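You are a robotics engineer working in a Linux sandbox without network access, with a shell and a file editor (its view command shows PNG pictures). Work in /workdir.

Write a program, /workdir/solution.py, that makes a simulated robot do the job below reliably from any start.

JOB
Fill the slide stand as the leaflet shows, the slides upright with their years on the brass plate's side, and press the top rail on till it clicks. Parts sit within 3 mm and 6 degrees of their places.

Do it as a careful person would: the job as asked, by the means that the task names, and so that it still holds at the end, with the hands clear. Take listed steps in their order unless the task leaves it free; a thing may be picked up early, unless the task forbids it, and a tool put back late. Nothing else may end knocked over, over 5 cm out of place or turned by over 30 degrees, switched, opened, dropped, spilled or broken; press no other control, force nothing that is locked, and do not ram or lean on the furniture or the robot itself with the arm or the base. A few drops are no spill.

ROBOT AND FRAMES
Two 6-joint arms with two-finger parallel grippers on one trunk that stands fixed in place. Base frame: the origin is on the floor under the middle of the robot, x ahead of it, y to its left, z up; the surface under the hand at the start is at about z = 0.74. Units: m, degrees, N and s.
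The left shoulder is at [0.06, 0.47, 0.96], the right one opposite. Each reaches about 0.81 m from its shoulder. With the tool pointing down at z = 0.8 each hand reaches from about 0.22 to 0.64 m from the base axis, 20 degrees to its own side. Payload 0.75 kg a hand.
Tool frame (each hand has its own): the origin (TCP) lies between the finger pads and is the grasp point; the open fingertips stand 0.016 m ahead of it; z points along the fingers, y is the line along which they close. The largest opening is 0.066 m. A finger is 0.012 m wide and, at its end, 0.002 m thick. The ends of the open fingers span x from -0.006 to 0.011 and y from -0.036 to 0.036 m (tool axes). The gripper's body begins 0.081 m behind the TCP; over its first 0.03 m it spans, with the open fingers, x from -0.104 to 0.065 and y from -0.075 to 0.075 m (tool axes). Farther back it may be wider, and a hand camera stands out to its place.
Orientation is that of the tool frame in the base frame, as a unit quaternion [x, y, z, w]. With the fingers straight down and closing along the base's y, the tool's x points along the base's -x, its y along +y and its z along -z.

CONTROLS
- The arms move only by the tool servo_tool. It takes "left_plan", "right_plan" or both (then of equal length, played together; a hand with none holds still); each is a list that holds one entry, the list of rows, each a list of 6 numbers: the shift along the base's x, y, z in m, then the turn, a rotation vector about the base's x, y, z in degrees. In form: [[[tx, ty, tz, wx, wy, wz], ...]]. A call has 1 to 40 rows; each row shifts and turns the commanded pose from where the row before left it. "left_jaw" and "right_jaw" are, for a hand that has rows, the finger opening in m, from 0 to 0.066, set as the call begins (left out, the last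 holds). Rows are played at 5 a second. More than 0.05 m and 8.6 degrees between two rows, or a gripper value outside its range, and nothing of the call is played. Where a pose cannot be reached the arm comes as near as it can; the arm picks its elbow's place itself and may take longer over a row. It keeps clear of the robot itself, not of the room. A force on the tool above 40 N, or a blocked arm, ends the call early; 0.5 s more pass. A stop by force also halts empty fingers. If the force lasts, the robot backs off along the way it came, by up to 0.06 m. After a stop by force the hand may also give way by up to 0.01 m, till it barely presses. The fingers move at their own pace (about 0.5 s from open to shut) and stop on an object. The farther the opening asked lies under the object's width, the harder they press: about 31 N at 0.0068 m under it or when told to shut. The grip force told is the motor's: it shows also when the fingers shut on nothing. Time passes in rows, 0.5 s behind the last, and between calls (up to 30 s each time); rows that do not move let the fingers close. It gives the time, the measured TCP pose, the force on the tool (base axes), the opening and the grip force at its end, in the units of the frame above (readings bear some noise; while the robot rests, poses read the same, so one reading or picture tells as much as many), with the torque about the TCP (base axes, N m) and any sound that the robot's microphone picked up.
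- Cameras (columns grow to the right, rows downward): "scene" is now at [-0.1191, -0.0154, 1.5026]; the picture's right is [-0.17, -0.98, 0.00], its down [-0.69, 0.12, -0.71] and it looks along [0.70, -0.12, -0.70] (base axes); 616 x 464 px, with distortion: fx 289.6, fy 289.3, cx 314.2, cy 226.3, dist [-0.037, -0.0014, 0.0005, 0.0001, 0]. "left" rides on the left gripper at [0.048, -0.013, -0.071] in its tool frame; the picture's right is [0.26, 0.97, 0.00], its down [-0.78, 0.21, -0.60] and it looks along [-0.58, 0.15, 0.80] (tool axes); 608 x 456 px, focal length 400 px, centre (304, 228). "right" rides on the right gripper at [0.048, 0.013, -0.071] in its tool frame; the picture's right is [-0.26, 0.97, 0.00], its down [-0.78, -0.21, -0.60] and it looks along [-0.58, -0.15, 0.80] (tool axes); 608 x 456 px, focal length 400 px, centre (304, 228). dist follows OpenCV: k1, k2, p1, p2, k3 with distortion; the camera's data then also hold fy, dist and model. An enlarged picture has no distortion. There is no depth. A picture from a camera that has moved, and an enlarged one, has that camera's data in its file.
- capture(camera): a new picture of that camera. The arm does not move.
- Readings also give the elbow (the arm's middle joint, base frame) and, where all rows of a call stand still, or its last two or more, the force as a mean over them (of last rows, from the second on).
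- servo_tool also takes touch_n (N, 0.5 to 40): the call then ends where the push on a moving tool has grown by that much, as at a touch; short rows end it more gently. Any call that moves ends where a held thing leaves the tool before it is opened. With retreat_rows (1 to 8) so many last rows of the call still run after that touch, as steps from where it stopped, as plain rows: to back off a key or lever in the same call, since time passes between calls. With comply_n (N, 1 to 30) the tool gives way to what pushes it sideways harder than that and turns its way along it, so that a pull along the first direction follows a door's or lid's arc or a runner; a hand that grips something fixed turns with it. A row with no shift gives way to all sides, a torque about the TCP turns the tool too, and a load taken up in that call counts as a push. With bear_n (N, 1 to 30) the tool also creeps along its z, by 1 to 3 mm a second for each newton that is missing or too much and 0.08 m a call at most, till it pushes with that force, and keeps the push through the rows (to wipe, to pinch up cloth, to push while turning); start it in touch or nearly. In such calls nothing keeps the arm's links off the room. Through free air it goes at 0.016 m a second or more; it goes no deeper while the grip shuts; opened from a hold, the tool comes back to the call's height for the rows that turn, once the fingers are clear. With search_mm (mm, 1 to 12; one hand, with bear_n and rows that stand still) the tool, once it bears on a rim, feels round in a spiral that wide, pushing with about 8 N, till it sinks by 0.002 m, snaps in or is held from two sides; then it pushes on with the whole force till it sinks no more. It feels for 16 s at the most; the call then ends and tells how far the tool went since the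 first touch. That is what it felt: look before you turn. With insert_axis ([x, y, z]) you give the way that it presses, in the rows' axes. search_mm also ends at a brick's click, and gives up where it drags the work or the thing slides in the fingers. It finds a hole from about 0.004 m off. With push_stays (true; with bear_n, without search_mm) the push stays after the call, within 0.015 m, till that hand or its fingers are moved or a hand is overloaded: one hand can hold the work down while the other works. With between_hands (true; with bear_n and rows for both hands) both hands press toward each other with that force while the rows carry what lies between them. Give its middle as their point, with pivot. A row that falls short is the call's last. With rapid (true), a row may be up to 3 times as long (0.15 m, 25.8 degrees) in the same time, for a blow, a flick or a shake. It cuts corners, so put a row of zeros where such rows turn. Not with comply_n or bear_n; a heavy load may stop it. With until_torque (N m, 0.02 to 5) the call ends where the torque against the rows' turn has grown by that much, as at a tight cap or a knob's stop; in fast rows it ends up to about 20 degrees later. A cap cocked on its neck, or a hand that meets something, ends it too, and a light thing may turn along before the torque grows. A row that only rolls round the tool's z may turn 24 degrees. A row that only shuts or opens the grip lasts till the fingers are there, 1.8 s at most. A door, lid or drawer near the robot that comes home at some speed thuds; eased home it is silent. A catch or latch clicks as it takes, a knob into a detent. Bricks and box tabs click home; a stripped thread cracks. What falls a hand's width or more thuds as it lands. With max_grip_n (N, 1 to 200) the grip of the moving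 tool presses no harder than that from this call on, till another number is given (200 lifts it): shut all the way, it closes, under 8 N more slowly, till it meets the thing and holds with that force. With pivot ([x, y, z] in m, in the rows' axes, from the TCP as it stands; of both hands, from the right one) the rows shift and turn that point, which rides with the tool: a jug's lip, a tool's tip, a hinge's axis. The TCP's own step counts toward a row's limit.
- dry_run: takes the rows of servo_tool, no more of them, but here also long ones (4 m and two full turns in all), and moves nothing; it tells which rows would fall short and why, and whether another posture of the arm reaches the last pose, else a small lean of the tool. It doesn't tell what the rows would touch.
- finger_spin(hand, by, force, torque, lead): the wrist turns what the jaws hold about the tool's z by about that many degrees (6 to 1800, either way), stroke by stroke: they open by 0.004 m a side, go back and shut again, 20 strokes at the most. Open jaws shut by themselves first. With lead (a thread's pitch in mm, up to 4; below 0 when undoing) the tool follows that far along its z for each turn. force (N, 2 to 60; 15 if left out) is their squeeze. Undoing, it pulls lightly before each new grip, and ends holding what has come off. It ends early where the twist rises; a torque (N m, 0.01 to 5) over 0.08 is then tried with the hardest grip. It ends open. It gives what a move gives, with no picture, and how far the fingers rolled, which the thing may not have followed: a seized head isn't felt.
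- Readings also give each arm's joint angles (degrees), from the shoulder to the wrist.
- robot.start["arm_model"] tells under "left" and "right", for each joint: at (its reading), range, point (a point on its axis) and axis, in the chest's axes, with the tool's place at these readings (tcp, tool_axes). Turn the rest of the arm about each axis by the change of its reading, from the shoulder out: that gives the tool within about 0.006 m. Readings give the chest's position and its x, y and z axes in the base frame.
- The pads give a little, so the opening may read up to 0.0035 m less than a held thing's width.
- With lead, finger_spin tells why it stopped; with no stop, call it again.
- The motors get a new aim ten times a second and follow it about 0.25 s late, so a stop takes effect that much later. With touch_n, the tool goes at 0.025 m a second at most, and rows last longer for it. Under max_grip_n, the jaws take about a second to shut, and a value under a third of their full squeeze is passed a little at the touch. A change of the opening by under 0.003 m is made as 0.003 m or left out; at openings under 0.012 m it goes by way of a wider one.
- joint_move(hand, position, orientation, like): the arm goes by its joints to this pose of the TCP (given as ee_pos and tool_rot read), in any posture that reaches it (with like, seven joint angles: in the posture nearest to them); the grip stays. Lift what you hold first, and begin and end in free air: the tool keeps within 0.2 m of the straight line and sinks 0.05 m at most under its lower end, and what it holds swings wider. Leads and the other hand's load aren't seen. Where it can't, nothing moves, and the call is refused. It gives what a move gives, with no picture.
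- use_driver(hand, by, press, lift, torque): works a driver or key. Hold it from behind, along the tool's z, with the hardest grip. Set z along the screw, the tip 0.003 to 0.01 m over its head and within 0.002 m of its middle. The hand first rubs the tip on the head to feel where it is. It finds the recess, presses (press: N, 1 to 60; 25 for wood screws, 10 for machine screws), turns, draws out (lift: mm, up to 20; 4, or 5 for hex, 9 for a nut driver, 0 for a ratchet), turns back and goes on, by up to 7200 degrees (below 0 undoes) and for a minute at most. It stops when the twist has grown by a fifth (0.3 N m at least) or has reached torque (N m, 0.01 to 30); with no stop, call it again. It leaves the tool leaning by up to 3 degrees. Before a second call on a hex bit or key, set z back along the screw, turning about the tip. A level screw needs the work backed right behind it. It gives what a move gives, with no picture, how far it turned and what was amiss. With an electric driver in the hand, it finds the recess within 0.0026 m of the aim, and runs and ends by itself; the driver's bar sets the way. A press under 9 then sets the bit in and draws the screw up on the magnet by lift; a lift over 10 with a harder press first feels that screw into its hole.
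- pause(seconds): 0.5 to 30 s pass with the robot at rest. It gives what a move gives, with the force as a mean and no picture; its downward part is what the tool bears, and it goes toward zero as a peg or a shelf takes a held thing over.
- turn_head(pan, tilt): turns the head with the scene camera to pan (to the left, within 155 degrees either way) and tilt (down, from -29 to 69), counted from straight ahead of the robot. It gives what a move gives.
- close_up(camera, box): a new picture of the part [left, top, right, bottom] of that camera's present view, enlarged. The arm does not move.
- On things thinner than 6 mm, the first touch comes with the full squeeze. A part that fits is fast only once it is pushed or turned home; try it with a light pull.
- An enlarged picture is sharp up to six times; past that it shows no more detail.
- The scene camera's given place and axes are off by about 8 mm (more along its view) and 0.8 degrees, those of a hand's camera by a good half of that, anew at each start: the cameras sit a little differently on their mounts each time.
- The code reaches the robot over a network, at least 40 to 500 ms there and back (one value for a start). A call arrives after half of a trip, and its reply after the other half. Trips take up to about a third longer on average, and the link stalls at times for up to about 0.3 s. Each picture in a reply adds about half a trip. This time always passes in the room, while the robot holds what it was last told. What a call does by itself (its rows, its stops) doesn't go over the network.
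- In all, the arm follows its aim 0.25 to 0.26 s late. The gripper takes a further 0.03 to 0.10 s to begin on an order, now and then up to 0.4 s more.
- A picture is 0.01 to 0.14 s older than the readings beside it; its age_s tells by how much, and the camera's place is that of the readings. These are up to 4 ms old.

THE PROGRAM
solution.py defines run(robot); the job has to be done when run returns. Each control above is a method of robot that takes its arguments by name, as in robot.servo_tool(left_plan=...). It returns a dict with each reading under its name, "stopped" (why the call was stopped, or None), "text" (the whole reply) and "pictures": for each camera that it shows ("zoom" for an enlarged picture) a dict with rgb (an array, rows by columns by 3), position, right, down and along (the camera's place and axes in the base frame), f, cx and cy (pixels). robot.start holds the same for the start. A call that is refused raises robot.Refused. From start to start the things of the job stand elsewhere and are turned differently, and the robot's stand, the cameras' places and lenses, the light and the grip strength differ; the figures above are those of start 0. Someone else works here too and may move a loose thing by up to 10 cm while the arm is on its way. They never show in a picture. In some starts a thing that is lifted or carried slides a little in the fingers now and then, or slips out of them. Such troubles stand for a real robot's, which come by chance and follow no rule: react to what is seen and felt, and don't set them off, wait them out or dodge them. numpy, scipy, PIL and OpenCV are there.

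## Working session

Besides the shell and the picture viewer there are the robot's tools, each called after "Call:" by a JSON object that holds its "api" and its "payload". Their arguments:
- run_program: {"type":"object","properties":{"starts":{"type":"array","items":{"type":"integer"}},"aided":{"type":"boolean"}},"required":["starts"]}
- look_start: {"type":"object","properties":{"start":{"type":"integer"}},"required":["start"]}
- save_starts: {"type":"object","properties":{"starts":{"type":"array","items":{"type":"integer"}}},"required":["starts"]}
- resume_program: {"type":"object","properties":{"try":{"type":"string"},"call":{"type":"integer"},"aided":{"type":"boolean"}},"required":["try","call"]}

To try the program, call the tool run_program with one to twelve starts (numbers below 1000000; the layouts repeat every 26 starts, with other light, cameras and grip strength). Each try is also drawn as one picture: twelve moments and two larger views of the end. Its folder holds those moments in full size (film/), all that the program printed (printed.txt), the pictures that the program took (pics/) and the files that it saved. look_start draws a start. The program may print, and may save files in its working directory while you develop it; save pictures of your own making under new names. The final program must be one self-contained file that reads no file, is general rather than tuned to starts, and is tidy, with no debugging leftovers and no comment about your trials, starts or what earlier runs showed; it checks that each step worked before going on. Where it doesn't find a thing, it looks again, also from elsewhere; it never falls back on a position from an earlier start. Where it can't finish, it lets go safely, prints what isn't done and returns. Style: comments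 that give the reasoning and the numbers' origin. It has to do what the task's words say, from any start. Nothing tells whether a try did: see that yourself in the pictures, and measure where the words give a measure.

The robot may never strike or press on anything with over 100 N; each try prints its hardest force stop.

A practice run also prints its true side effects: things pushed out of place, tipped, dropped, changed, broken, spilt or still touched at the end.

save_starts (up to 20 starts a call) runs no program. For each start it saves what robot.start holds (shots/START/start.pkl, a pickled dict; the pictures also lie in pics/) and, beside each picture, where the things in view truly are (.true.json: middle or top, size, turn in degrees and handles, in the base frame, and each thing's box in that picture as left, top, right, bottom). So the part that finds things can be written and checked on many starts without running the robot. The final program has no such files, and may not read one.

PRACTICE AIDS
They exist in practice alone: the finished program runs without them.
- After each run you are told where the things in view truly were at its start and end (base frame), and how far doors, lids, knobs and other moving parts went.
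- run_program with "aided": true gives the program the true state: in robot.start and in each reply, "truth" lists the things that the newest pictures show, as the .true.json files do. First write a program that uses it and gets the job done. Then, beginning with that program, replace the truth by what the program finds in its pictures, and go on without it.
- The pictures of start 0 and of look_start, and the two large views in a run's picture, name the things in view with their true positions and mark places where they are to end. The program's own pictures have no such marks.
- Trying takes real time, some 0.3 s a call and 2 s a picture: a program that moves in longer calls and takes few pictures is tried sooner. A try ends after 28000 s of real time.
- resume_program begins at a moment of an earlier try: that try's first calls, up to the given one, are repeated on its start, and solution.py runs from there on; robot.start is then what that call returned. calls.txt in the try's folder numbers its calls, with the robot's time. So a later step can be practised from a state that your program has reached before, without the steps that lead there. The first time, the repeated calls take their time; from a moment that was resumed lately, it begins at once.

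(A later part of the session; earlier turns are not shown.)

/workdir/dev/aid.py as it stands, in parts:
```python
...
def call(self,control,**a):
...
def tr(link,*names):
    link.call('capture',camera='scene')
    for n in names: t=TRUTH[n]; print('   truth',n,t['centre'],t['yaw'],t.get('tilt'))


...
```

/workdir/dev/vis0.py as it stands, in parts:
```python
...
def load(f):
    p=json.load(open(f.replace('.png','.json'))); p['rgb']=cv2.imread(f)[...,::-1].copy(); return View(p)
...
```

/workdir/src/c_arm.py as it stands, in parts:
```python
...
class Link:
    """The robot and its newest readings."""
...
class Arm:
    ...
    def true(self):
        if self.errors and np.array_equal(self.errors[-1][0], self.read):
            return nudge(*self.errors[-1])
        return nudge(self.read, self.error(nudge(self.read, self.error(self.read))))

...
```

```bash
cd /workdir; cat src/f_job.py
```

```text
# --------------------------------------------------------------------------------------
# The job
# --------------------------------------------------------------------------------------
# The leaflet, seen from the brass plate: 1972 (red), 1974 (yellow) and 1975 (blue) from left to
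# right below, then 1979 (green), 1981 (white) and 1984 (purple) above them.
SLOT = {c: shift(PITCH * (i % 3 - 1), 0, BASE_TOP + SIDE * (i // 3 + 0.5)) for i, c in enumerate(COLOURS)}
MOUTH = {c: at_height(SLOT[c], POST_TOP + SIDE / 2) for c in COLOURS}     # about to enter its grooves
SLIDE_TILTS = (0, 10, 20, 30, 38)
HALF_TURN = turn("z", 180)


def back_off(T, distance):
    """Tool pose T drawn back between straight up and along the fingers."""
    way = UP - T[:3, 2]
    return shift(*distance * way / norm(way)) @ T


def same_way(T, before):
    """T or T turned end for end, whichever is nearer to the pose before."""
    return T @ HALF_TURN if before is not None and T[:3, 0] @ before[:3, 0] < 0 else T


class Job:
    def __init__(self, robot):
        self.link = Link(robot)
        self.arms = [Arm(self.link, side) for side in SHOULDER]
        self.head = None
        self.stand = Thing("stand", STAND, None, STAND_BULK)
        self.rail = Thing("rail", RAIL, None, RAIL_BULK)
        self.holders = []
        self.slides = {c: Thing(c, SLIDE[c], None) for c in COLOURS}
        self.seat = {}          # colour: holder
        self.placed = []        # colours in the stand
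        self.origin = None      # where the stand belongs; set once its plate has been found
        self.capped = False

    # ---- what stands where -------------------------------------------------------------

    def group(self, thing):
        """A thing with all that sits in it."""
        if thing is self.stand:
            return [thing] + [self.slides[c] for c in self.placed] + [self.rail] * self.capped
        return [thing] + [self.slides[c] for c in self.seat if self.seat[c] is thing]

    def relocate(self, thing, T):
        for member in self.group(thing)[1:]:
            member.T = T @ inv(thing.T) @ member.T
        thing.T = T

    def carrier(self, thing):
        """The arm that has the thing in its hand, if any."""
        return next((arm for arm in self.arms if arm.load is thing), None)

    @property
    def rail_lies(self):
        return not self.capped and not self.carrier(self.rail)

    def obstacles(self, *but):
        return [t for t in [self.stand, *self.holders] + [self.rail] * self.rail_lies if t not in but]

    def around(self, *but):
        """All that may be in a picture besides these things and what sits in them."""
        carried = [arm for arm in self.arms if arm.load]
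        for arm in carried:
            arm.load.T = arm.true @ arm.held
        return [member for t in self.obstacles(*but) for member in self.group(t)] + [arm.load for arm in carried]

    def other(self, arm):
        return self.arms[1 - self.arms.index(arm)]

    def survey(self):
        """Finds everything on the table afresh, with the hands out of the picture."""
        for arm in self.arms:
            arm.park()
        if self.head is None:
            for arm in self.arms:
                arm.find_mount()
            self.head = Head(self.link)
        overview = self.head.overview()
        found = self.head.find(overview, "stand", STAND) + self.head.find(overview, "holder", HOLDER, 2)
        if self.rail_lies:
            found += self.head.find(overview, "rail", RAIL)
        level = levelling(overview.T[:3, 3], [T for T, _ in found])
        poses, views = [flattened(level @ T) for T, _ in found], [view for _, view in found]
        for view, T, (seen, _) in zip(views, poses, found):
            view.T = T @ inv(seen) @ view.T
        self.relocate(self.stand, same_way(poses[0], self.stand.T))
        if self.rail_lies:
            self.rail.T = poses[3]
        if self.holders:
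            distances = [[norm(gap(holder.T, T)[:2]) for T in poses[1:3]] for holder in self.holders]
            for holder, i in zip(self.holders, linear_sum_assignment(distances)[1]):
                self.relocate(holder, same_way(poses[1 + i], holder.T))
        else:
            self.find_slides(poses[1:3], views[1:3])
        if self.origin is None:
            self.find_plate(views[0])
            self.origin = self.stand.T
        trace("surveyed", self)

    def find_slides(self, poses, views):
        """Which way round the two holders lie, and which slide stands in which seat."""
        holders, matches = [], []
        for T, view in zip(poses, views):
            holder, ways = Thing("holder", HOLDER, T, HOLDER_BULK), (T, T @ HALF_TURN)
            match = np.nan_to_num([[[colour_match(view, way @ seat, c, [holder, self.stand]) for c in COLOURS]
                                    for seat in SEATS] for way in ways], nan=0.5)
            best = match.max(2).sum(1).argmax()
            holder.T = ways[best]
            holders.append(holder)
            matches += list(match[best])
        seats, colours = linear_sum_assignment(matches, maximize=True)
        if np.sort(np.array(matches)[seats, colours])[1] < 0.5:     # one may be hidden; it is the one left over
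            raise Trouble("the six slides are not all seen in their holders")
        self.holders = holders
        for seat, colour in zip(seats, np.array(COLOURS)[colours]):
            self.seat[colour] = holders[seat // 3]
            self.slides[colour].T = holders[seat // 3].T @ SEATS[seat % 3]

    def find_plate(self, view):
        """Turns the stand's model so that its plate lies where the real one does. If the head
        sees neither long side well, the hands look."""
        side = plate_side(view, self.stand, self.around(self.stand))
        for arm in sorted(self.arms, key=lambda a: norm(SHOULDER[a.side] - self.stand.T[:3, 3])):
            if side == 0:
                eye = SHOULDER[arm.side] + [0.2, 0, 0]
                face = np.sign(carry(inv(self.stand.T), eye)[1])
                azimuths = yaw_of(self.stand.T) + face * np.array([90, 65, 115, 45, 135])
                arm.travel(self.vantage(arm, carry(self.stand.T, [0, 0, 0.04]), azimuths, 0.33, (15, 25, 35)))
                side = plate_side(self.sight(arm, self.stand), self.stand, self.around(self.stand))
        if side == 0:
            raise Trouble("the brass plate is not seen")
        if side < 0:
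            self.stand.T = self.stand.T @ HALF_TURN

    def sight(self, arm, thing, mm=7.0, degrees=3.0, view=None):
        """One picture that tells the arm where it is relative to the thing."""
        view = view or arm.look()
        things, others = self.group(thing), self.around(thing)
        fit = arm.locate(view, things, others, mm, degrees)
        if fit and thing is self.stand and not fit.good(0.85):
            # Had it been pushed along by one post's pitch, most of the outline would still fit.
            rivals = [Fit([view], things, others, thing.T, spread([2, 0.5, 0.5], 0.3), [0] * 6) for _ in range(2)]
            for rival, x in zip(rivals, (-PITCH, PITCH)):
                rival.things = [Thing(t.name, t.parts, thing.T @ shift(x) @ inv(thing.T) @ t.T) for t in things]
            fit = all(rival.refine((3, 2)).share < fit.share for rival in rivals)
        if not fit:
            raise Trouble(f"the {thing.name} is not where it was")
        return view

    def vantage(self, arm, point, azimuths, distance, tilts=(0, 12, 24)):
        """A tool pose that shows the point between the open fingers, from the first of the
        azimuths and tilts that the arm can take with room to spare."""
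        poses = np.array([shift(*point) @ turn("z", azimuth + 90) @ turn("x", tilt) @ turn("z", 90) @ pose(DOWN)
                          @ shift(*-distance * arm.mount[:3, 2] - arm.mount[:3, 3])
                          for azimuth in azimuths for tilt in tilts])
        room = np.minimum(arm.slack(poses), body_clearance(poses, self.obstacles()) - 0.02)
        return poses[np.argmax(np.minimum(room, 0.01))]

    # ---- taking hold, and sliding things over the table --------------------------------

    def approach(self, arm, thing, target):
        """Comes to just above the target, with a look from afar and one from there."""
        self.other(arm).park()
        arm.travel(back_off(target, 0.075), jaw=OPEN)
        self.sight(arm, thing)
        arm.settle(back_off(target, 0.034), 0.003)
        return self.sight(arm, thing, 3, 1.5)

    def seize(self, arm, thing, target, opening, squeeze, width):
        arm.settle(target, 0.002, jaw=opening)
        if abs(arm.grip(squeeze) - width) > 0.004:
            raise Trouble(f"the grip on the {thing.name} failed")

    def let_go(self, arm):
        arm.load = None
        arm.grip(np.clip(arm.reading("width") + 0.012, 0.045, OPEN))
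        arm.glide(back_off(arm.true, 0.055), step=0.015)

    def shove(self, thing, grips, width, penalty, is_done):
        """Slides a thing over the table, with as many fresh grips as the arms' reach calls for,
        to where the penalty is least."""
        for _ in range(8):
            if is_done(thing.T):
                return
            arms = [arm for arm in self.arms if arm.load is None]
            path = Floor(thing, self.obstacles(thing), grips, arms).way(penalty)
            if path is None or len(path) < 2:
                break
            best = (0, None, None, 0)
            for arm, (G, drawback) in itertools.product(arms, grips):
                T = path @ G
                room = np.minimum(arm.slack(T) - 0.006, body_clearance(T, self.obstacles(thing)) - 0.015)
                steps = int(np.cumprod(room > 0).sum())
                if steps > 1 and arm.slack(back_off(T[0], 0.034)) > 0.006 and body_clearance(T[0], [thing]) > 0.015:
                    merit = (steps + 6 * (steps == len(path))) / (1 + 0.25 * drawback) + 100 * min(room[:steps].min(), 0.02)
                    best = max(best, (merit, arm, G, steps), key=lambda b: b[0])
            _, arm, G, steps = best
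            if arm is None:
                break
            trace("shove", thing, arm, G, path, steps)
            self.approach(arm, thing, path[0] @ G)
            self.seize(arm, thing, path[0] @ G, 0.042, 0, width)
            self.drag(arm, thing, path[:steps], G)
        if not is_done(thing.T):
            raise Trouble(f"the {thing.name} cannot be slid to where it is needed")

    def drag(self, arm, thing, path, G):
        # A few mm of lift take some of the weight off the table, but leave no height to fall.
        error = gap(arm.true, arm.read)
        tools = [nudge(shift(z=0.004) @ T @ G, -error) for T in path]
        poses = [arm.aim]
        for T in tools:
            poses += route(arm.side, poses[-1], T, 0.013, 4.5)
        try:
            arm.play(poses[1:] + [shift(z=-0.004) @ poses[-1]], touching=True)
        finally:
            self.relocate(thing, flattened(nudge(arm.read, error) @ inv(G)))
        arm.relax()
        self.let_go(arm)
        # The thing may have twisted in the jaws. What the picture shows of shift and yaw is put
        # down to the thing, the rest to the arm.
        view, tool = arm.look(), arm.true
        fit = fit_wide(view, self.group(thing), self.around(thing), tool, spread(6, [2.5, 2.5, 7]))
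        trace("after drag", view, fit)
        if not fit.good():
            raise Trouble(f"lost sight of the {thing.name}")
        seen = fit.motion @ thing.T
        self.relocate(thing, flattened(seen @ G @ pose(G[:3, :3].T)) @ shift(*-G[:2, 3], 0))
        arm.learn(thing.T @ inv(seen) @ tool)

    # ---- the work place ----------------------------------------------------------------

    def slide_options(self, colour, stand):
        """(arm, grip, spare reach) for each way to bring a slide to the stand at poses `stand`."""
        options, slide = [], self.slides[colour]
        entering = stand @ shift(z=0.02) @ MOUTH[colour]
        arm = self.carrier(slide)
        if arm:
            return [(arm, inv(arm.held), arm.slack(entering @ inv(arm.held)))]
        still = Thing("stand", STAND, on_table(0, 0, 0), STAND_BULK)
        for arm, G in itertools.product(self.arms, map(slide_grip, SLIDE_TILTS)):
            taking = slide.T @ G
            spare = arm.slack(np.array([taking, shift(z=0.025) @ taking])).min() + 0.015
            if spare > 0.015:
                spare = np.minimum(spare, arm.slack(entering @ G))
                options.append((arm, G, np.minimum(spare, body_clearance(still.T @ inv(stand) @ taking, [still]))))
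        return options

    def ease(self, stand, colours):
        """The spare reach for the most awkward of these slides."""
        return np.min([np.max([np.full(stand.shape[:-2], -1.0)] + [o[2] for o in self.slide_options(c, stand)], axis=0)
                       for c in colours], axis=0)

    def bring_stand(self, colour):
        """The two shoulders are 0.94 m apart, so the stand has to be close before the robot for
        both hands to reach into it. It is slid there, and the rail out of its way first."""
        def penalty(P):
            cost = np.full(len(P), np.inf)
            near = (P[:, 0, 3] < 0.46) & (np.abs(P[:, 1, 3]) < 0.2)
            if near.any():
                cost[near] = 40 * np.maximum(0.035 - self.ease(P[near], to_do), 0)
            return cost

        to_do = [c for c in COLOURS if c not in self.placed]
        if self.ease(self.stand.T, [colour]) > 0.008 and (self.placed or self.ease(self.stand.T, to_do) > 0.02
                                                          or self.carrier(self.slides[colour])):
            return
        path = Floor(self.stand, self.holders, POST_GRIPS, self.arms).way(penalty)
        if path is None:
            raise Trouble("there is no room to bring the stand within reach")
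        self.ready_rail(path)
        self.shove(self.stand, POST_GRIPS, 0.0125, penalty, lambda T: self.ease(T, to_do) > 0.02)

    # ---- slides ------------------------------------------------------------------------

    def fetch_slide(self, colour):
        slide, holder = self.slides[colour], self.seat[colour]
        options = self.slide_options(colour, self.stand.T)
        if not options:
            raise Trouble(f"the {colour} slide is out of reach")
        # Of the ways with reach to spare, the one nearest to 20 degrees of tilt gives the best view.
        arm, G, spare = max(options, key=lambda o: min(o[2], 0.035) - abs(lean_of(o[1]) - 160) / 5000)
        trace("slide", colour, arm, G, spare)
        view = self.approach(arm, holder, slide.T @ G)
        # The slide is free to stand anywhere along its groove.
        fit = fit_near([view], [slide], [t for t in self.group(holder) if t is not slide], slide.T, spread([3, 0.3, 0.3], 0.3))
        trace("slide", view, fit)
        if fit.good():
            slide.T = fit.motion @ slide.T
        trace("year", float(year_contrast(view, slide)))
        self.seize(arm, slide, slide.T @ G, 0.061, 0.044, SIDE - 0.001)
        arm.load, arm.held = slide, inv(arm.true) @ slide.T
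        del self.seat[colour]
        arm.move_by(z=0.028, step=0.007)

    def sight_slide(self, arm, target, mm=2.5, degrees=1.0):
        """One picture of the held slide and the stand. Returns how far the slide is off the target."""
        view, slide = arm.look(), arm.load
        slide.T = arm.true @ arm.held
        # It can slip in the jaws' plane, and turn about the line of closing.
        fit = fit_either(view, [slide], self.group(self.stand), slide.T, spread(1.5, [3, 1.5, 1.5]), spread([2, 2, 6], [8, 3, 3]))
        trace("held", view, fit)
        if not fit.good():
            raise Trouble(f"the {slide.name} slide is not seen in the hand")
        slide.T = fit.motion @ slide.T
        arm.held = inv(arm.true) @ slide.T
        view.hide(slide)
        self.sight(arm, self.stand, mm, degrees, view)
        slide.T = arm.true @ arm.held
        return gap(inv(target) @ slide.T, np.eye(4))

    def feed(self, arm, mouth):
        """Lowers the held slide into the grooves under mouth, which take it within 2.5 mm."""
        self.other(arm).park()
        # For the first look the hand is held more upright, or the stand would be out of its view.
        tilt = np.degrees(np.arcsin(arm.held[2, 1]))
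        arm.travel(shift(z=0.03) @ mouth @ turn("x", np.clip(tilt, -12, 12) - tilt) @ inv(arm.held))
        self.sight_slide(arm, mouth, 7, 3)
        for _ in range(6):
            arm.settle(shift(z=0.006) @ mouth @ inv(arm.held))
            off = self.sight_slide(arm, mouth)
            trace("over", off)
            if np.abs(off[:2]).max() > 0.0013 or norm(off[3:]) > np.radians(2):
                continue
            # Down till the fingertips are 4 mm above the posts.
            tool = mouth @ inv(arm.held)
            room = min(carry(tool, p.corners)[:, 2].min() for p in finger_parts(SIDE)) - TABLE - POST_TOP - 0.004
            arm.glide(shift(z=-min(room, 0.018)) @ tool, step=0.006)
            off = self.sight_slide(arm, mouth)
            trace("in", off)
            if off[2] < -0.007 and np.abs(off[:2]).max() < 0.0025:
                return
        raise Trouble(f"the {arm.load.name} slide does not go into its grooves")

    def fill(self, colour):
        slide = self.slides[colour]
        self.bring_stand(colour)
        if not self.carrier(slide):
            self.fetch_slide(colour)
        arm = self.carrier(slide)
        self.feed(arm, self.stand.T @ MOUTH[colour])
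        arm.grip(0.06)
        arm.load = None
        slide.T = self.stand.T @ SLOT[colour]
        self.placed.append(colour)
        arm.move_by(z=0.025, jaw=OPEN)
        faces = sorted(yaw_of(self.stand.T) + np.array([-90, 90]), key=lambda a: abs(wrap(a - yaw_of(arm.true))))
        arm.travel(self.vantage(arm, slide.T[:3, 3], faces, 0.27, (12, 24, 0)))
        view = self.sight(arm, self.stand)
        fit = fit_near([view], [slide], [t for t in self.group(self.stand) if t is not slide], slide.T, spread(1, 1))
        trace("seated", view, fit)

    # ---- the rail ----------------------------------------------------------------------

    def capping_options(self, stand):
        """(arm, grip, place on the stand, merit) for each grip with which the rail can be put on."""
        options = []
        for arm, (G, drawback) in itertools.product(self.arms, CAPPING_GRIPS):
            caps = np.array([stand @ CAP, stand @ CAP @ HALF_TURN])
            spare = arm.slack(shift(z=0.035) @ caps @ G)
            if spare.max() > 0.012:
                options.append((arm, G, caps[spare.argmax()], min(spare.max(), 0.03) - drawback / 200))
        return options

    def capping_merits(self, options, rail, stand):
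        """Per option and rail pose, the least of its merit and the room there is for taking the rail."""
        things = [*self.holders, Thing("stand", STAND, stand, STAND_BULK)]
        merits = np.array([np.minimum(merit, arm.slack(rail @ G)) for arm, G, _, merit in options])
        for merit, (_, G, _, _) in zip(merits, options):
            worth = (merit > 0) & (merit > merits.max(0) - 0.008)
            merit[worth] = np.minimum(merit[worth], body_clearance(rail[worth] @ G, things) - 0.005)
            merit[~worth] = np.minimum(merit[~worth], 0)
        return merits

    def ready_rail(self, path):
        """Slides the rail off the stand's path, to where a hand can take it near its middle."""
        def gap_to_path(P):
            points = P[..., None, :3, 3] + np.linspace(-0.1, 0.1, 9)[:, None] * P[..., None, :3, 0]
            return np.min([(np.abs(carry(inv(T), points)[..., :2]) - STAND_BULK[0][:2]).max(-1).min(-1)
                           for T in path], axis=0) - RAIL_BULK[0][1]

        def ease(P):
            return self.capping_merits(options, P, path[-1]).max(0)

        def penalty(P):
            cost = np.where(gap_to_path(P) > 0.03, 0, np.inf)
            if np.any(cost == 0):
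                cost[cost == 0] = 40 * np.maximum(0.02 - ease(P[cost == 0]), 0)
            return cost

        def is_done(T):
            if len(path) > 1:
                return gap_to_path(T) > 0.018
            return ease(T[None]) > 0.008

        options = self.capping_options(path[-1])
        self.shove(self.rail, RAIL_GRIPS, 0.02, penalty, is_done)

    def fetch_rail(self):
        self.ready_rail([self.stand.T])
        options = self.capping_options(self.stand.T)
        arm, G, _, _ = options[self.capping_merits(options, self.rail.T[None], self.stand.T).argmax()]
        trace("cap", arm, G)
        self.approach(arm, self.rail, self.rail.T @ G)
        self.seize(arm, self.rail, self.rail.T @ G, 0.042, 0, 0.02)
        arm.load, arm.held = self.rail, inv(G)
        arm.move_by(z=0.02)

    def sight_rail(self, watcher):
        """Finds the rail over the stand. The hand that holds it sees little else, so the other
        hand looks, from two places some 70 degrees apart."""
        rail, stand, point = self.rail, self.group(self.stand), carry(self.stand.T @ CAP, [0, 0, 0])
        side = 90 * np.sign(SHOULDER[watcher.side][1])
        places = [self.vantage(watcher, point, side + way * np.array([35, 25, 45, 15, 5]), 0.33, (24, 32, 18)) for way in (1, -1)]
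        views = []
        for place in sorted(places, key=lambda T: norm(gap(T, watcher.true)[:3])):
            if norm(gap(place, watcher.true)[:3]) > 0.02:
                watcher.travel(place, jaw=OPEN)
            views.append(self.sight(watcher, self.stand))
        sigma = spread([9, 6, 6], 3)
        start = fit_wide(views[0], [rail], stand, rail.T, sigma).d
        # Its long edges fit anywhere along its length; only the ends tell where it is.
        fits = [Fit(views, [rail], stand, rail.T, sigma, [x, *start[1:]]).refine((10, 6, 4, 3, 2, 2))
                for x in (start[0], -0.016, -0.008, 0, 0.008, 0.016)]
        fit = max(fits, key=lambda f: f.score)
        for view in views:
            trace("rail", view, fit)
        if not fit.good():
            raise Trouble("the rail is not seen over the stand")
        rail.T = fit.motion @ rail.T
        arm = self.carrier(rail)
        if arm:
            arm.held = inv(arm.true) @ rail.T
        return gap(inv(same_way(self.stand.T @ CAP, rail.T)) @ rail.T, np.eye(4))

    def cap(self):
        if not self.carrier(self.rail):
            self.fetch_rail()
        arm = self.carrier(self.rail)
        cap = max((self.stand.T @ CAP, self.stand.T @ CAP @ HALF_TURN), key=lambda T: arm.slack(T @ inv(arm.held)))
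        arm.travel(shift(z=0.035) @ cap @ inv(arm.held))
        self.seat_rail(arm, cap)

    def seat_rail(self, arm, cap):
        watcher = self.other(arm)
        trace("rail", self.sight_rail(watcher))
        for _ in range(6):
            arm.settle(shift(z=RAIL_SKIRT + 0.005) @ cap @ inv(arm.held))
            off = self.sight_rail(watcher)
            trace("rail over", off)
            # The skirt has 3 mm of play all round; the ends are 0.1 m from the middle.
            if max(abs(off[0]), abs(off[1]) + 0.1 * abs(off[5])) > 0.0018 or abs(off[4]) > np.radians(1.5):
                continue
            arm.glide(cap @ inv(arm.held), step=0.005)
            off = self.sight_rail(watcher)
            trace("rail on", off)
            if off[2] + 0.09 * abs(off[4]) < RAIL_SKIRT - 0.001:
                return
        raise Trouble("the rail does not go over the posts")

    def put_back(self):
        """Slides the finished stand, by its rail, to where it stood."""
        def misses(P):
            return (norm(P[..., :2, 3] - self.origin[:2, 3], axis=-1) / 0.05,
                    np.abs(wrap(yaw_of(P) - yaw_of(self.origin))) / 30)

        # The task allows 5 cm and 30 degrees; 3 cm and 18 degrees leave room for what is mis-seen.
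        self.shove(self.stand, CAPPED_GRIPS, 0.02, lambda P: 5 * np.hypot(*misses(P)), lambda T: max(misses(T)) < 0.6)

    # ---- setbacks ----------------------------------------------------------------------

    def withdraw(self):
        """After a setback: lets go of what is only being slid, and keeps what is being carried."""
        for arm in self.arms:
            if arm.load is None and arm.read[2, 3] < CLEAR - 0.03:
                self.let_go(arm)
```

```bash
cd /workdir; cat dev/aid.py; echo ------; cat dev/e8.py; echo -----; cut -c1-200 dev/e9.py; echo ----; cat dev/build.py dev/ed.py dev/ov.py; echo; cat runs/014_start12/printed.txt | cut -c1-220
```

```text
import pickle, time
np.set_printoptions(precision=4,suppress=True,linewidth=170)
def mmdeg(d): return np.r_[d[:3]*1e3,np.degrees(d[3:])].round(1)
TRUTH={}
def take_truth(r):
    for t in r.get('truth') or []:
        n=t['name']
        if 'framed' in n: n=n.split()[0]
        elif n=='slide stand': n='stand'
        elif n=='top rail': n='rail'
        else: continue
        TRUTH[n]=t
_call=Link.call
NCALL=[0]
def call(self,control,**a):
    r=_call(self,control,**a); take_truth(r); NCALL[0]+=1
    with open('texts.txt','a') as f: f.write(f'--- {NCALL[0]} {control} '+str({k:(len(v[0]) if k.endswith('plan') else v) for k,v in a.items()})+'\n'+r['text']+'\n')
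    if control not in('capture','close_up'):
        t=r['text'].lower()
        for w in ('thud','click','sound','crack','heard'):
            if w in t: print('   SOUND',NCALL[0],[l for l in t.split('\n') if w in l][0][:200]); break
        if r['stopped']: print('   STOP',NCALL[0],r['stopped'][:200])
    return r
Link.call=call
NOV=[0]
def overlay(v,things,others=(),tag=''):
    im=(255*(v.rgb/255.)**(1/1.3)).astype(np.uint8)[...,::-1].copy()
    P,N,S=outline(v,things,others,step=3.0); U=v.project(P)
    for u in U[v.shows(U)].round().astype(int): im[u[1],u[0]]=(0,255,0)
    cv2.putText(im,f'{NOV[0]} c{NCALL[0]} {tag}',(4,16),0,0.5,(0,0,255),1)
    cv2.imwrite(f'ov_{NOV[0]:03d}.png',im); NOV[0]+=1
def true_survey(job):
    job.link.call('capture',camera='scene'); T=TRUTH
    job.stand.T=on_table(*T['stand']['centre'][:2],T['stand']['yaw'])
    job.rail.T=on_table(*T['rail']['centre'][:2],T['rail']['yaw'])
    job.holders=[]; job.seat={}
    for h,cs in (('left',('blue','purple','yellow')),('right',('white','red','green'))):
        p=(np.array(T[cs[2]]['centre'])+(np.array(T[cs[0]]['centre'])+T[cs[1]]['centre'])/2)/2
        H=Thing('holder',HOLDER,on_table(*p[:2],T[cs[0]]['yaw']),HOLDER_BULK); job.holders.append(H)
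        for c,S in zip(cs,SEATS): job.slides[c].T=H.T@S; job.seat[c]=H
def trace(tag,*a):
    if isinstance(a[0],View):
        v,f=a[:2]; moved=[Thing(t.name,t.parts,f.motion@t.T) for t in f.things]
        print(f'{NCALL[0]:3d} ov{NOV[0]} {tag} {f.things[0].name} {f.share:.2f}/{f.points}',mmdeg(f.d)); overlay(v,moved,f.others,tag)
    elif tag=='surveyed':
        j=a[0]; print(f'{NCALL[0]:3d} surveyed',*[f'{t.name} {t.T[:2,3].round(3)} {yaw_of(t.T):.0f}' for t in j.obstacles()],'| truth',*[f"{n} {np.round(TRUTH[n]['centre'][:2],3)} {TRUTH[n]['yaw']:.0f}" for n in ('stand','rail') if n in TRUTH])
    elif tag=='shove':
        th,arm,G,path,steps=a; print(f'{NCALL[0]:3d} shove',th.name,arm.side,'x',G[0,3].round(3),'z-axis',G[:3,2].round(2),'y-axis',G[:3,1].round(2),f'{steps}/{len(path)}',path[0][:2,3],round(yaw_of(path[0])),'->',path[steps-1][:2,3],round(yaw_of(path[steps-1])))
    else:
        print(f'{NCALL[0]:3d}',tag,*[x.side if isinstance(x,Arm) else mmdeg(x) if np.shape(x)==(6,) else (x[:3,3].round(3),x[:3,2].round(2)) if np.shape(x)==(4,4) else np.round(x,3) if isinstance(x,float) else x for x in a])
def show(a,tag=''):
    print(NCALL[0],tag,'t',a.link.now['time_s'],'true',a.true[:3,3],'read-cmd',mmdeg(gap(a.read,a.command)),'F',a.reading('force'),'w',a.reading('width'),a.reading('finger_force'))
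def tr(link,*names):
    link.call('capture',camera='scene')
    for n in names: t=TRUTH[n]; print('   truth',n,t['centre'],t['yaw'],t.get('tilt'))


def save_state(job,name):
    st=dict(stand=job.stand.T,rail=job.rail.T,origin=job.origin,holders=[h.T for h in job.holders],placed=job.placed,capped=job.capped,
        seat={c:job.holders.index(h) for c,h in job.seat.items()},slides={c:s.T for c,s in job.slides.items()},
        head=job.head.cast,
        arms=[{**{k:v for k,v in a.__dict__.items() if k not in('link','load')},'load':a.load and a.load.name} for a in job.arms],ncall=NCALL[0])
    pickle.dump(st,open(name,'wb'))
def load_state(robot,name):
    st=pickle.load(open(name,'rb')); job=Job.__new__(Job); link=Link(robot)
    _init=Arm.__init__; Arm.__init__=lambda a,l,s:a.__dict__.update(link=l,side=s); Job.__init__(job,robot); Arm.__init__=_init
    job.stand.T=st['stand']; job.rail.T=st.get('rail'); job.origin=st['origin']; job.placed=st.get('placed',list(COLOURS)); job.capped=st.get('capped',False)
    job.holders=[Thing('holder',HOLDER,T,HOLDER_BULK) for T in st['holders']]
    job.seat={c:job.holders[i] for c,i in st.get('seat',{}).items()}
    for c in COLOURS: job.slides[c].T=st['slides'][c] if 'slides' in st else job.stand.T@SLOT[c]
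    for a,d in zip(job.arms,st['arms']):
        a.__dict__.update(d); n=d.get('load','rail' if a.side==st.get('side') else None); a.load=n and {**job.slides,'rail':job.rail}[n]
    NCALL[0]=st.get('ncall',0)
    job.head=Head(job.link)
    if 'head' in st: job.head.cast=st['head']
    else: job.head.overview()
    return job
------
def run(robot):
    job=Job(robot); take_truth(robot.start)
    for attempt in range(5):
        try:
            job.withdraw(); job.survey()
            for c in COLOURS:
                if c not in job.placed: job.fill(c)
            arm,cap=job.cap()
            job.rail.T=arm.true@arm.held
            for a in job.arms:
                v=a.look(); overlay(v,job.group(job.stand)+[job.rail])
            tr(job.link,'stand','rail')
            print('calls',NCALL[0],'time',job.link.now['time_s'],'cpu',time.process_time())
            st=dict(stand=job.stand.T,origin=job.origin,holders=[h.T for h in job.holders],side=arm.side,arms=[{k:v for k,v in a.__dict__.items() if k not in('link','load')} for a in job.arms])
            pickle.dump(st,open('state.pkl','wb'))
            break
        except Trouble as e: print(NCALL[0],'TROUBLE',e)
-----

def run(robot):
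    import base64
    open('st.pkl','wb').write(base64.b64decode('gASV1zgAAAAAAAB9lCiMBXN0YW5klIwWbnVtcHkuX2NvcmUubXVsdGlhcnJheZSMDF9yZWNvbnN0cnVjdJSTlIwFbnVtcHmUjAduZGFycmF5lJOUSwCFlEMBYpSHlFKUKEsBSwRLBIaUaAWMBWR0eXBl
    job=load_state(robot,'st.pkl'); arm=job.carrier(job.rail)
    cap = max((job.stand.T @ CAP, job.stand.T @ CAP @ HALF_TURN), key=lambda T: arm.slack(T @ inv(arm.held)))
    try:
        job.seat_rail(arm,cap); tr(job.link,'stand','rail')
        for n in (8,8,8,8):
            r=arm.move_by(z=-0.006,step=0.003,touching=True); show(arm,'press')
            if 'click' in r['text']: break
        tr(job.link,'stand','rail')
        arm.relax(); show(arm,'relaxed')
        print(mmdeg(job.sight_rail(job.other(arm))))
        job.let_go(arm); job.capped=True; job.rail.T=cap
        job.put_back()
        for a in job.arms: a.park()
    except Trouble as e: print(NCALL[0],'TROUBLE',e)
----
import sys,glob
fs=sorted(glob.glob('/workdir/src/[a-z]_*.py'))
if len(sys.argv)>1 and sys.argv[1].startswith('upto='): fs=[f for f in fs if f.split('/')[-1][0]<=sys.argv[1][5]]; sys.argv.pop(1)
open('/workdir/solution.py','w').write(''.join(open(f).read() for f in fs)+''.join('\n\n'+open('/workdir/dev/'+a).read() for a in sys.argv[1:]))
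def sub(f,a,b):
    f='/workdir/src/'+f; s=open(f).read(); assert s.count(a)>=1,(f,a); open(f,'w').write(s.replace(a,b))
def between(f,a,b,new):
    f='/workdir/src/'+f; s=open(f).read(); i=s.index(a); j=s.index(b,i) if b else len(s); open(f,'w').write(s[:i]+new+s[j:])
import sys,glob
from sheet import sheet
run=sys.argv[1]; o=dict(a.split('=') for a in sys.argv[2:] if '=' in a); ids=[a for a in sys.argv[2:] if '=' not in a]
d=glob.glob(f'/workdir/runs/{run}*')[0]
fs=sorted(glob.glob(d+'/**/ov_*.png',recursive=True)); num=lambda f:int(f[-7:-4])
if ids:
    keep=[]
    for a in ids:
        lo,hi=(a.split('-')+[a])[:2]; keep+=[f for f in fs if int(lo)<=num(f)<=int(hi)]
    fs=keep
sheet(fs,'/workdir/pics/s.png',int(o.get('c',3)),float(o.get('s',1)),float(o.get('g',1)))

  5 ov0 locate stand 0.88/365 [-1.6 -2.4  0.4 -0.6 -0.4 -0.3]
  7 ov1 locate stand 0.86/359 [ 1.8 -0.2  2.  -0.6  0.5 -0.3]
  7 ov2 rail rail 0.83/208 [-3.8  2.1  1.7  4.1 -0.5  0.4]
  7 ov3 rail rail 0.83/208 [-3.8  2.1  1.7  4.1 -0.5  0.4]
  7 rail [-4.1  4.9 35.7  3.4 -0.8  1.2]
 10 ov4 locate stand 0.88/333 [-0.8  0.2 -0.6  0.1  0.2 -0.1]
 12 ov5 locate stand 0.90/349 [-0.8  0.4 -0.5  0.   0.2  0.1]
 12 ov6 rail rail 0.81/162 [-0.  -0.3 -1.1  1.4 -0.4 -0.2]
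 12 ov7 rail rail 0.81/162 [-0.  -0.3 -1.1  1.4 -0.4 -0.2]
 12 rail over [ 0.3 -0.4 13.   1.3 -0.3 -0.2]
 14 ov8 locate stand 0.86/329 [ 4.9 -0.3  2.9 -0.  -1.  -0.3]
 16 ov9 locate stand 0.82/305 [ 1.6  0.4  1.5 -0.1 -0.4  0.2]
 16 ov10 rail rail 0.74/168 [-0.2 -0.3  1.  -2.3  0.4 -0.1]
 16 ov11 rail rail 0.74/168 [-0.2 -0.3  1.  -2.3  0.4 -0.1]
 16 rail on [ 1.2  1.9  6.9 -1.6  0.1 -0.1]
 19 ov12 locate stand 0.84/338 [-1.6  0.  -2.   0.2  0.4 -0. ]
 21 ov13 locate stand 0.91/349 [-3.9  0.1 -2.4  0.1  0.9  0.2]
 21 ov14 rail rail 0.55/164 [-0.1  0.5 -1.7  1.3  0.7  0.2]
 21 ov15 rail rail 0.55/164 [-0.1  0.5 -1.7  1.3  0.7  0.2]
 21 rail over [ 0.5 -0.1 13.   1.1  0.7  0.2]
 23 ov16 locate stand 0.87/300 [ 3.6  0.3  1.7 -0.  -0.7 -0.1]
 25 ov17 locate stand 0.84/302 [ 2.4 -0.9  1.6 -0.2 -0.4  0.1]
 25 ov18 rail rail 0.77/169 [-0.2 -1.   1.2 -1.  -0.5 -0.2]
 25 ov19 rail rail 0.77/169 [-0.2 -1.   1.2 -1.  -0.5 -0.2]
 25 rail on [ 0.6  0.8  5.3 -0.7 -1.1  0. ]
 28 ov20 locate stand 0.87/338 [-1.7  0.5 -1.5  0.2  0.4 -0.1]
 30 ov21 locate stand 0.93/347 [-2.8 -0.2 -1.4  0.   0.6  0.2]
 30 ov22 rail rail 0.52/163 [-0.3  0.7 -1.4  0.7  1.2  0.1]
 30 ov23 rail rail 0.52/163 [-0.3  0.7 -1.4  0.7  1.2  0.1]
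 30 rail over [ 0.2  0.7 14.1  0.9  1.2  0.2]
 32 ov24 locate stand 0.91/296 [ 1.2 -0.2  1.  -0.1 -0.4 -0.1]
 34 ov25 locate stand 0.84/299 [ 0.3  0.3  0.3 -0.  -0.1 -0. ]
 34 ov26 rail rail 0.71/167 [ 0.4 -0.3  1.5 -1.5 -0.9 -0.2]
 34 ov27 rail rail 0.71/167 [ 0.4 -0.3  1.5 -1.5 -0.9 -0.2]
 34 rail on [ 0.6  0.8  5.4 -1.2 -1.1  0. ]
 38 ov28 locate stand 0.85/341 [-0.6 -0.3 -1.   0.   0.2  0.1]
 40 ov29 locate stand 0.91/348 [-1.1  0.5 -0.8  0.1  0.2  0.1]
 40 ov30 rail rail 0.81/161 [-0.1  0.1 -0.4  2.  -0.   0.4]
 40 ov31 rail rail 0.81/161 [-0.1  0.1 -0.4  2.  -0.   0.4]
 40 rail over [ 1.3  1.6 14.8  2.5 -0.2  0.4]
 42 ov32 locate stand 0.90/344 [-0.3 -0.  -0.1 -0.2  0.   0. ]
 44 ov33 locate stand 0.84/338 [-0.5  0.4 -0.8  0.2  0.2 -0. ]
 44 ov34 rail rail 0.81/162 [-0.4  0.4  0.1  0.7 -0.  -0.3]
 44 ov35 rail rail 0.81/162 [-0.4  0.4  0.1  0.7 -0.  -0.3]
 44 rail over [-0.3  0.3 12.7  0.5  0.1 -0.2]
 46 ov36 locate stand 0.83/315 [ 1.2  0.1  1.6 -0.1 -0.2  0.1]
 48 ov37 locate stand 0.84/330 [ 3.5  0.1  2.2  0.  -0.7 -0.1]
 48 ov38 rail rail 0.70/165 [ 0.3 -1.1  0.6 -2.   0.1 -0.3]
 48 ov39 rail rail 0.70/165 [ 0.3 -1.1  0.6 -2.   0.1 -0.3]
 48 rail on [ 0.9  0.4  6.7 -1.3 -0.6 -0.5]
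 52 ov40 locate stand 0.90/337 [-2.  -0.1 -1.2 -0.   0.5  0.1]
 54 ov41 locate stand 0.87/342 [-0.5 -0.4 -1.1 -0.1  0.3 -0.1]
 54 ov42 rail rail 0.79/161 [ 0.1 -0.2 -1.7  0.1  0.1 -0.2]
 54 ov43 rail rail 0.79/161 [ 0.1 -0.2 -1.7  0.1  0.1 -0.2]
 54 rail over [-0.2 -0.3 11.1  0.2  0.  -0.1]
 56 ov44 locate stand 0.86/299 [ 0.6  0.3  0.6  0.1 -0.2  0.1]
 58 ov45 locate stand 0.88/295 [ 0.7  0.3  0.3 -0.1 -0.1  0.1]
 58 ov46 rail rail 0.76/167 [-0.   0.6  1.2 -0.4  0.   0.4]
 58 ov47 rail rail 0.76/167 [-0.   0.6  1.2 -0.4  0.   0.4]
 58 rail on [ 0.3  0.5  4.   0.2  0.  -0.1]
   truth stand [0.345, 0.072, 0.806] 18.0 0
   truth rail [0.345, 0.073, 0.877] 18.0 1
60 press t 487.6 true [0.3556 0.0742 0.8897] read-cmd [-0.9 -0.2  9.2  0.  -0.1 -0.6] F [0.9, 1.7, 7.5] w 0.0201 32.6
61 press t 489.4 true [0.3557 0.0749 0.8891] read-cmd [-0.7  0.6 14.6  0.1 -0.6 -0.2] F [0.1, 6.8, 14.5] w 0.0201 32.9
62 press t 491.1 true [0.3553 0.0759 0.8892] read-cmd [-1.1  1.6 20.7  0.3 -0.9 -0.1] F [-3.0, -0.9, 17.9] w 0.0201 33.1
63 press t 492.9 true [0.3551 0.0768 0.8893] read-cmd [-1.2  2.6 26.8  0.7 -1.2  0.3] F [-5.0, -3.0, 21.7] w 0.0201 33.1
   truth stand [0.345, 0.074, 0.807] 18.0 2
   truth rail [0.344, 0.077, 0.877] 18.0 2
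65 relaxed t 494.8 true [0.3549 0.0762 0.8899] read-cmd [-0.5 -3.9 -7.1 -1.6  0.2 -0.7] F [-0.2, -2.7, -2.1] w 0.0199 33.1
 66 ov48 locate stand 0.92/296 [ 7.2  1.8  1.4  0.3 -1.3 -0.3]
 68 ov49 locate stand 0.89/304 [ 3.8 -3.6  0.6 -0.6 -0.6  0.2]
 68 ov50 rail rail 0.81/170 [-1.  -2.5 -0.4  0.5  1.4 -0.6]
 68 ov51 rail rail 0.81/170 [-1.  -2.5 -0.4  0.5  1.4 -0.6]
[ 0.4  0.5  3.6  0.9 -0.   0.1]
 70 shove stand left x 0.003 z-axis [ 0.  0. -1.] y-axis [0. 1. 0.] 10/10 [0.3543 0.0718] 18 -> [0.3843 0.0418] 86
 73 ov52 locate stand 0.94/272 [ 3.9  1.3  1.3 -0.1 -1.6  0.1]
 75 ov53 locate stand 0.87/264 [-0.9 -0.2 -2.5 -0.   0.5  0.1]
 82 ov54 after drag stand 0.11/217 [ 3.1  3.4  7.2 -1.1  2.3 -0.9]
82 TROUBLE lost sight of the stand
```

```bash
cd /workdir; ls runs/014_start12 | head -80 | tr '\n' ' '; echo; tail -32 runs/014_start12/calls.txt | cut -c1-200; grep -n -A22 '^--- 63 ' runs/014_start12/texts.txt | cut -c1-300; cat start0/pics/000_scene.true.json 2>/dev/null | head -c 2500; ls start0/pics shots | head -40
```

```text
calls.txt film film.png ov_000.png ov_001.png ov_002.png ov_003.png ov_004.png ov_005.png ov_006.png ov_007.png ov_008.png ov_009.png ov_010.png ov_011.png ov_012.png ov_013.png ov_014.png ov_015.png ov_016.png ov_017.png ov_018.png ov_019.png ov_020.png ov_021.png ov_022.png ov_023.png ov_024.png ov_025.png ov_026.png ov_027.png ov_028.png ov_029.png ov_030.png ov_031.png ov_032.png ov_033.png ov_034.png ov_035.png ov_036.png ov_037.png ov_038.png ov_039.png ov_040.png ov_041.png ov_042.png ov_043.png ov_044.png ov_045.png ov_046.png ov_047.png ov_048.png ov_049.png ov_050.png ov_051.png ov_052.png ov_053.png ov_054.png pics printed.txt solution.py st.pkl texts.txt 
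231 468.9 s servo_tool
232 469.4 s capture
233 474.6 s servo_tool
234 475.0 s capture
235 477.8 s servo_tool
236 478.3 s capture
237 483.5 s servo_tool
238 483.9 s capture
239 485.7 s capture
240 487.6 s servo_tool
241 489.4 s servo_tool
242 491.1 s servo_tool
243 492.9 s servo_tool
244 493.3 s capture
245 494.8 s servo_tool
246 495.3 s capture
247 500.6 s servo_tool
248 501.0 s capture
249 504.9 s servo_tool
250 506.8 s servo_tool
251 512.7 s servo_tool
252 518.9 s servo_tool
253 519.2 s capture
254 521.7 s servo_tool
255 522.1 s capture
256 524.3 s servo_tool
257 526.0 s servo_tool
258 531.4 s servo_tool
259 532.7 s servo_tool
260 534.4 s servo_tool
261 536.3 s servo_tool
262 536.7 s capture
824:--- 63 servo_tool {'right_plan': 4}
825-time_s: 492.9
826-left_ee_pos: [0.1907, 0.214, 0.9903]
827-left_tool_rot: [0.472, 0.854, -0.092, 0.197]
828-left_force: [2.9, -4.7, 0.7]
829-left_wrist_torque: [0.18, 0.11, 0.04]
830-left_width: 0.0659
831-left_finger_force: 0.0
832-left_joint angles: [66.6, -27.2, 0.0, 133.3, -7.0, 49.6, 12.1]
833-left_elbow: [0.0269, 0.5469, 1.254]
834-right_ee_pos: [0.345, 0.0781, 0.8884]
835-right_tool_rot: [-0.163, 0.945, 0.022, 0.283]
836-right_force: [-5.0, -3.0, 21.7]
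837-right_wrist_torque: [-0.46, 0.26, -0.21]
838-right_width: 0.0201
839-right_finger_force: 33.1
840-right_joint angles: [71.0, 46.7, 0.0, 56.0, -31.2, 61.7, 62.7]
841-right_elbow: [0.144, -0.2248, 1.122]
842-right joints allow a turn about the tool's z of: [110.0, -230.0]
843-chest position: [-0.0006, -0.0002, 0.9601]
844-chest axes: [[1.0, 0.0, 0.0004], [0.0, 1.0, 0.0004], [-0.0004, -0.0004, 1.0]]
845-head pan, tilt: [0.0, 49.9]
846---- 64 capture {'camera': 'scene'}
shots:
0
1
10
11
12
13
14
15
16
17
18
19
2
20
21
22
23
24
25
3
4
5
6
7
8
9

start0/pics:
000_left.json
000_left.png
000_right.json
000_right.png
000_scene.json
000_scene.png
```

```bash
cd /workdir; ls shots/12 shots/12/pics; python3 -c "
import json;d=json.load(open('shots/12/pics/000_scene.true.json'));print(json.dumps(d)[:3500])"
```

```text
shots/12:
pics
start.pkl

shots/12/pics:
000_left.json
000_left.png
000_left.true.json
000_right.json
000_right.png
000_right.true.json
000_scene.json
000_scene.png
000_scene.true.json
{"time_s": 0.0, "things": [{"name": "slide stand", "centre": [0.379, 0.036, 0.806], "size": [0.24, 0.09, 0.132], "yaw": 85.0, "tilt": 0, "foot_top_z": [0.74, 0.872], "box": [252, 272, 349, 326]}, {"name": "red framed slide", "centre": [0.584, -0.28, 0.773], "size": [0.05, 0.003, 0.05], "yaw": -71.0, "tilt": 0, "foot_top_z": [0.748, 0.798], "box": [402, 233, 420, 248]}, {"name": "yellow framed slide", "centre": [0.597, 0.213, 0.773], "size": [0.05, 0.003, 0.05], "yaw": -120.0, "tilt": 0, "foot_top_z": [0.748, 0.798], "box": [241, 232, 252, 246]}, {"name": "blue framed slide", "centre": [0.556, 0.281, 0.773], "size": [0.05, 0.003, 0.05], "yaw": -120.0, "tilt": 0, "foot_top_z": [0.748, 0.798], "box": [218, 243, 227, 256]}, {"name": "green framed slide", "centre": [0.638, -0.221, 0.773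], "size": [0.05, 0.003, 0.05], "yaw": -71.0, "tilt": 0, "foot_top_z": [0.748, 0.798]}, {"name": "white framed slide", "centre": [0.56, -0.208, 0.773], "size": [0.05, 0.003, 0.05], "yaw": -71.0, "tilt": 0, "foot_top_z": [0.748, 0.798], "box": [385, 244, 396, 253]}, {"name": "purple framed slide", "centre": [0.518, 0.215, 0.773], "size": [0.05, 0.003, 0.05], "yaw": -120.0, "tilt": 0, "foot_top_z": [0.748, 0.798], "box": [230, 249, 248, 267]}, {"name": "top rail", "centre": [0.553, -0.026, 0.749], "size": [0.2, 0.021, 0.019], "yaw": 75.0, "tilt": 0, "foot_top_z": [0.74, 0.759], "box": [290, 244, 359, 266]}, {"name": "slide holder", "centre": [0.605, -0.232, 0.749], "size": [0.144, 0.12, 0.018], "yaw": -71.0, "tilt": 0, "foot_top_z": [0.74, 0.758], "box": [363, 228, 424, 264]}]}
```

View /workdir/runs/014_start12/film.png

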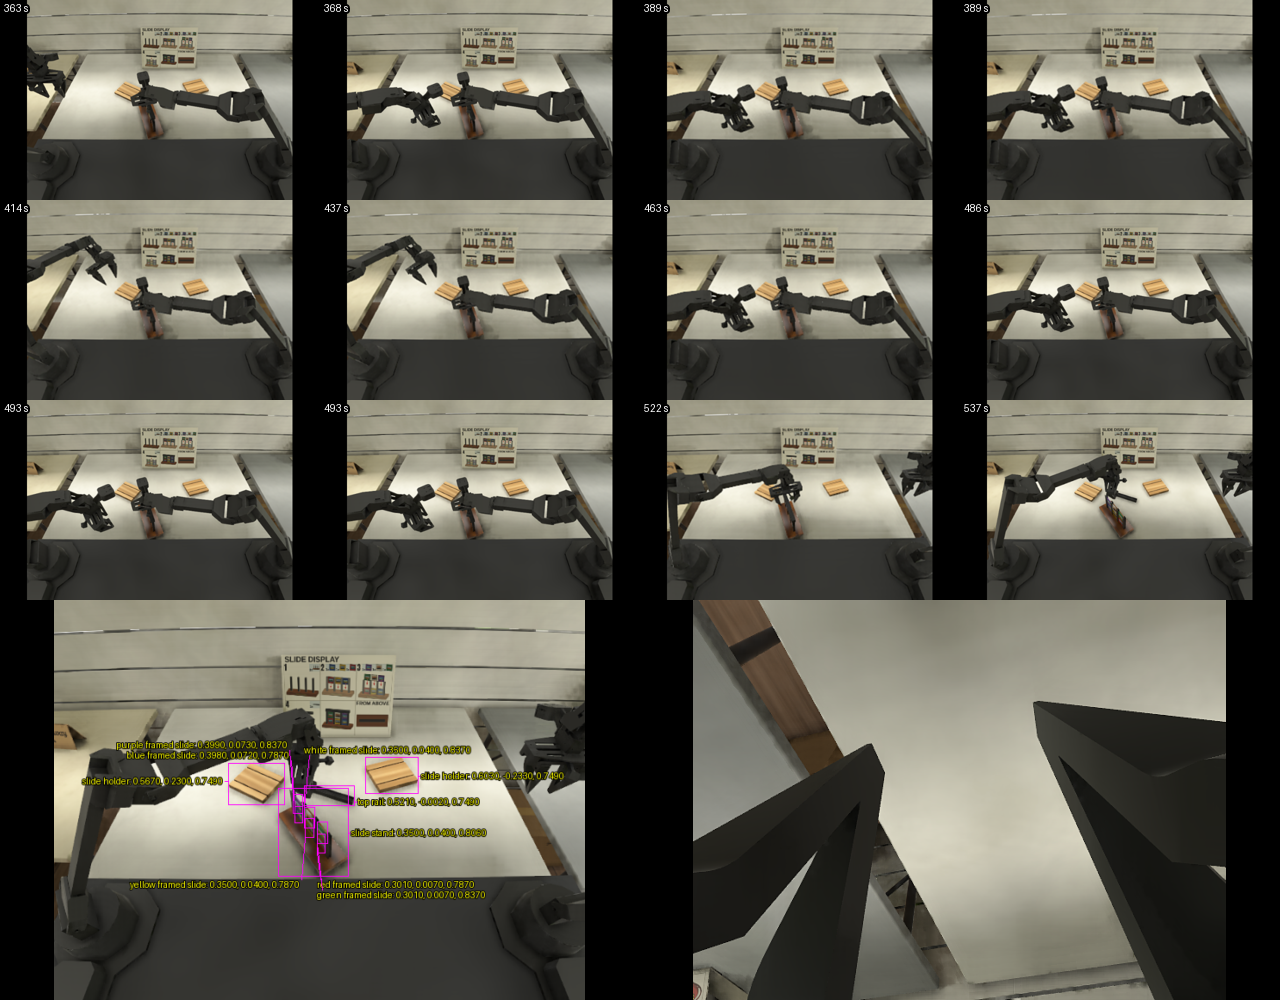

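```bash
cd /workdir; cat > dev/e10.py <<'E'
def run(robot):
    link=Link(robot)
    def st(r,tag): print(tag,r['time_s'],r['right_ee_pos'],r['right_force'],r['right_wrist_torque'],'|',[l for l in r['text'].split('\n') if not l.startswith(('left','right','time','chest','head '))])
    tr(link,'stand','rail')
    for n in (12,20,26,30):
        try:
            r=link.call('servo_tool',right_plan=[[[0.]*6]*10],bear_n=n,insert_axis=[0,0,-1])
        except robot.Refused as e:
            print('refused',e); return
        st(r,n); tr(link,'stand','rail')
        if 'click' in r['text']: break
E
python3 dev/build.py aid.py e10.py
```

```text
(no output)
```

Call:
{"api": "resume_program", "payload": {"try": "014_start12", "call": 239, "aided": true}}

```text
start 12: the program ran to its end; ended at 501 s after 9 calls; force stops 0; side effects: sv rail is still touched; picture: runs/015_start12/film.png
truly, at the start (base frame, m): slide stand middle [0.379, 0.036, 0.806], turned 85.0 degrees; red framed slide middle [0.584, -0.28, 0.773], turned -71.0 degrees; yellow framed slide middle [0.597, 0.213, 0.773], turned -120.0 degrees; blue framed slide middle [0.556, 0.281, 0.773], turned -120.0 degrees; green framed slide middle [0.638, -0.221, 0.773], turned -71.0 degrees; white framed slide middle [0.56, -0.208, 0.773], turned -71.0 degrees; purple framed slide middle [0.518, 0.215, 0.773], turned -120.0 degrees; top rail middle [0.553, -0.026, 0.749], turned 75.0 degrees; slide holder middle [0.605, -0.232, 0.749], turned -71.0 degrees
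truly, at the end (base frame, m): slide stand middle [0.344, 0.079, 0.809], turned 18.0 degrees; top rail middle [0.342, 0.084, 0.877], turned 18.0 degrees; slide holder middle [0.567, 0.23, 0.749], turned -120.0 degrees; slide holder middle [0.603, -0.233, 0.749], turned -71.0 degrees
   truth stand [0.345, 0.072, 0.806] 18.0 0
   truth rail [0.345, 0.073, 0.877] 18.0 1
12 489.5 [0.3449, 0.0772, 0.8885] [-0.2, 5.4, 14.9] [-0.21, 0.37, -0.08] | []
   truth stand [0.345, 0.074, 0.807] 18.0 1
   truth rail [0.344, 0.076, 0.876] 18.0 1
20 493.0 [0.3449, 0.0788, 0.8884] [-6.1, -6.3, 20.5] [-0.45, 0.25, -0.21] | []
   truth stand [0.345, 0.075, 0.807] 18.0 2
   truth rail [0.344, 0.077, 0.877] 18.0 2
   SOUND 6 heard: snap
26 496.5 [0.3433, 0.0825, 0.8881] [-6.1, -4.0, 29.4] [-0.54, 0.25, -0.27] | ['heard: snap']
   truth stand [0.344, 0.077, 0.808] 18.0 4
   truth rail [0.343, 0.081, 0.877] 18.0 4
30 500.1 [0.3431, 0.0849, 0.8883] [-6.6, -3.0, 33.4] [-0.64, 0.15, -0.33] | []
   truth stand [0.344, 0.078, 0.809] 18.0 4
   truth rail [0.342, 0.084, 0.877] 18.0 4
```

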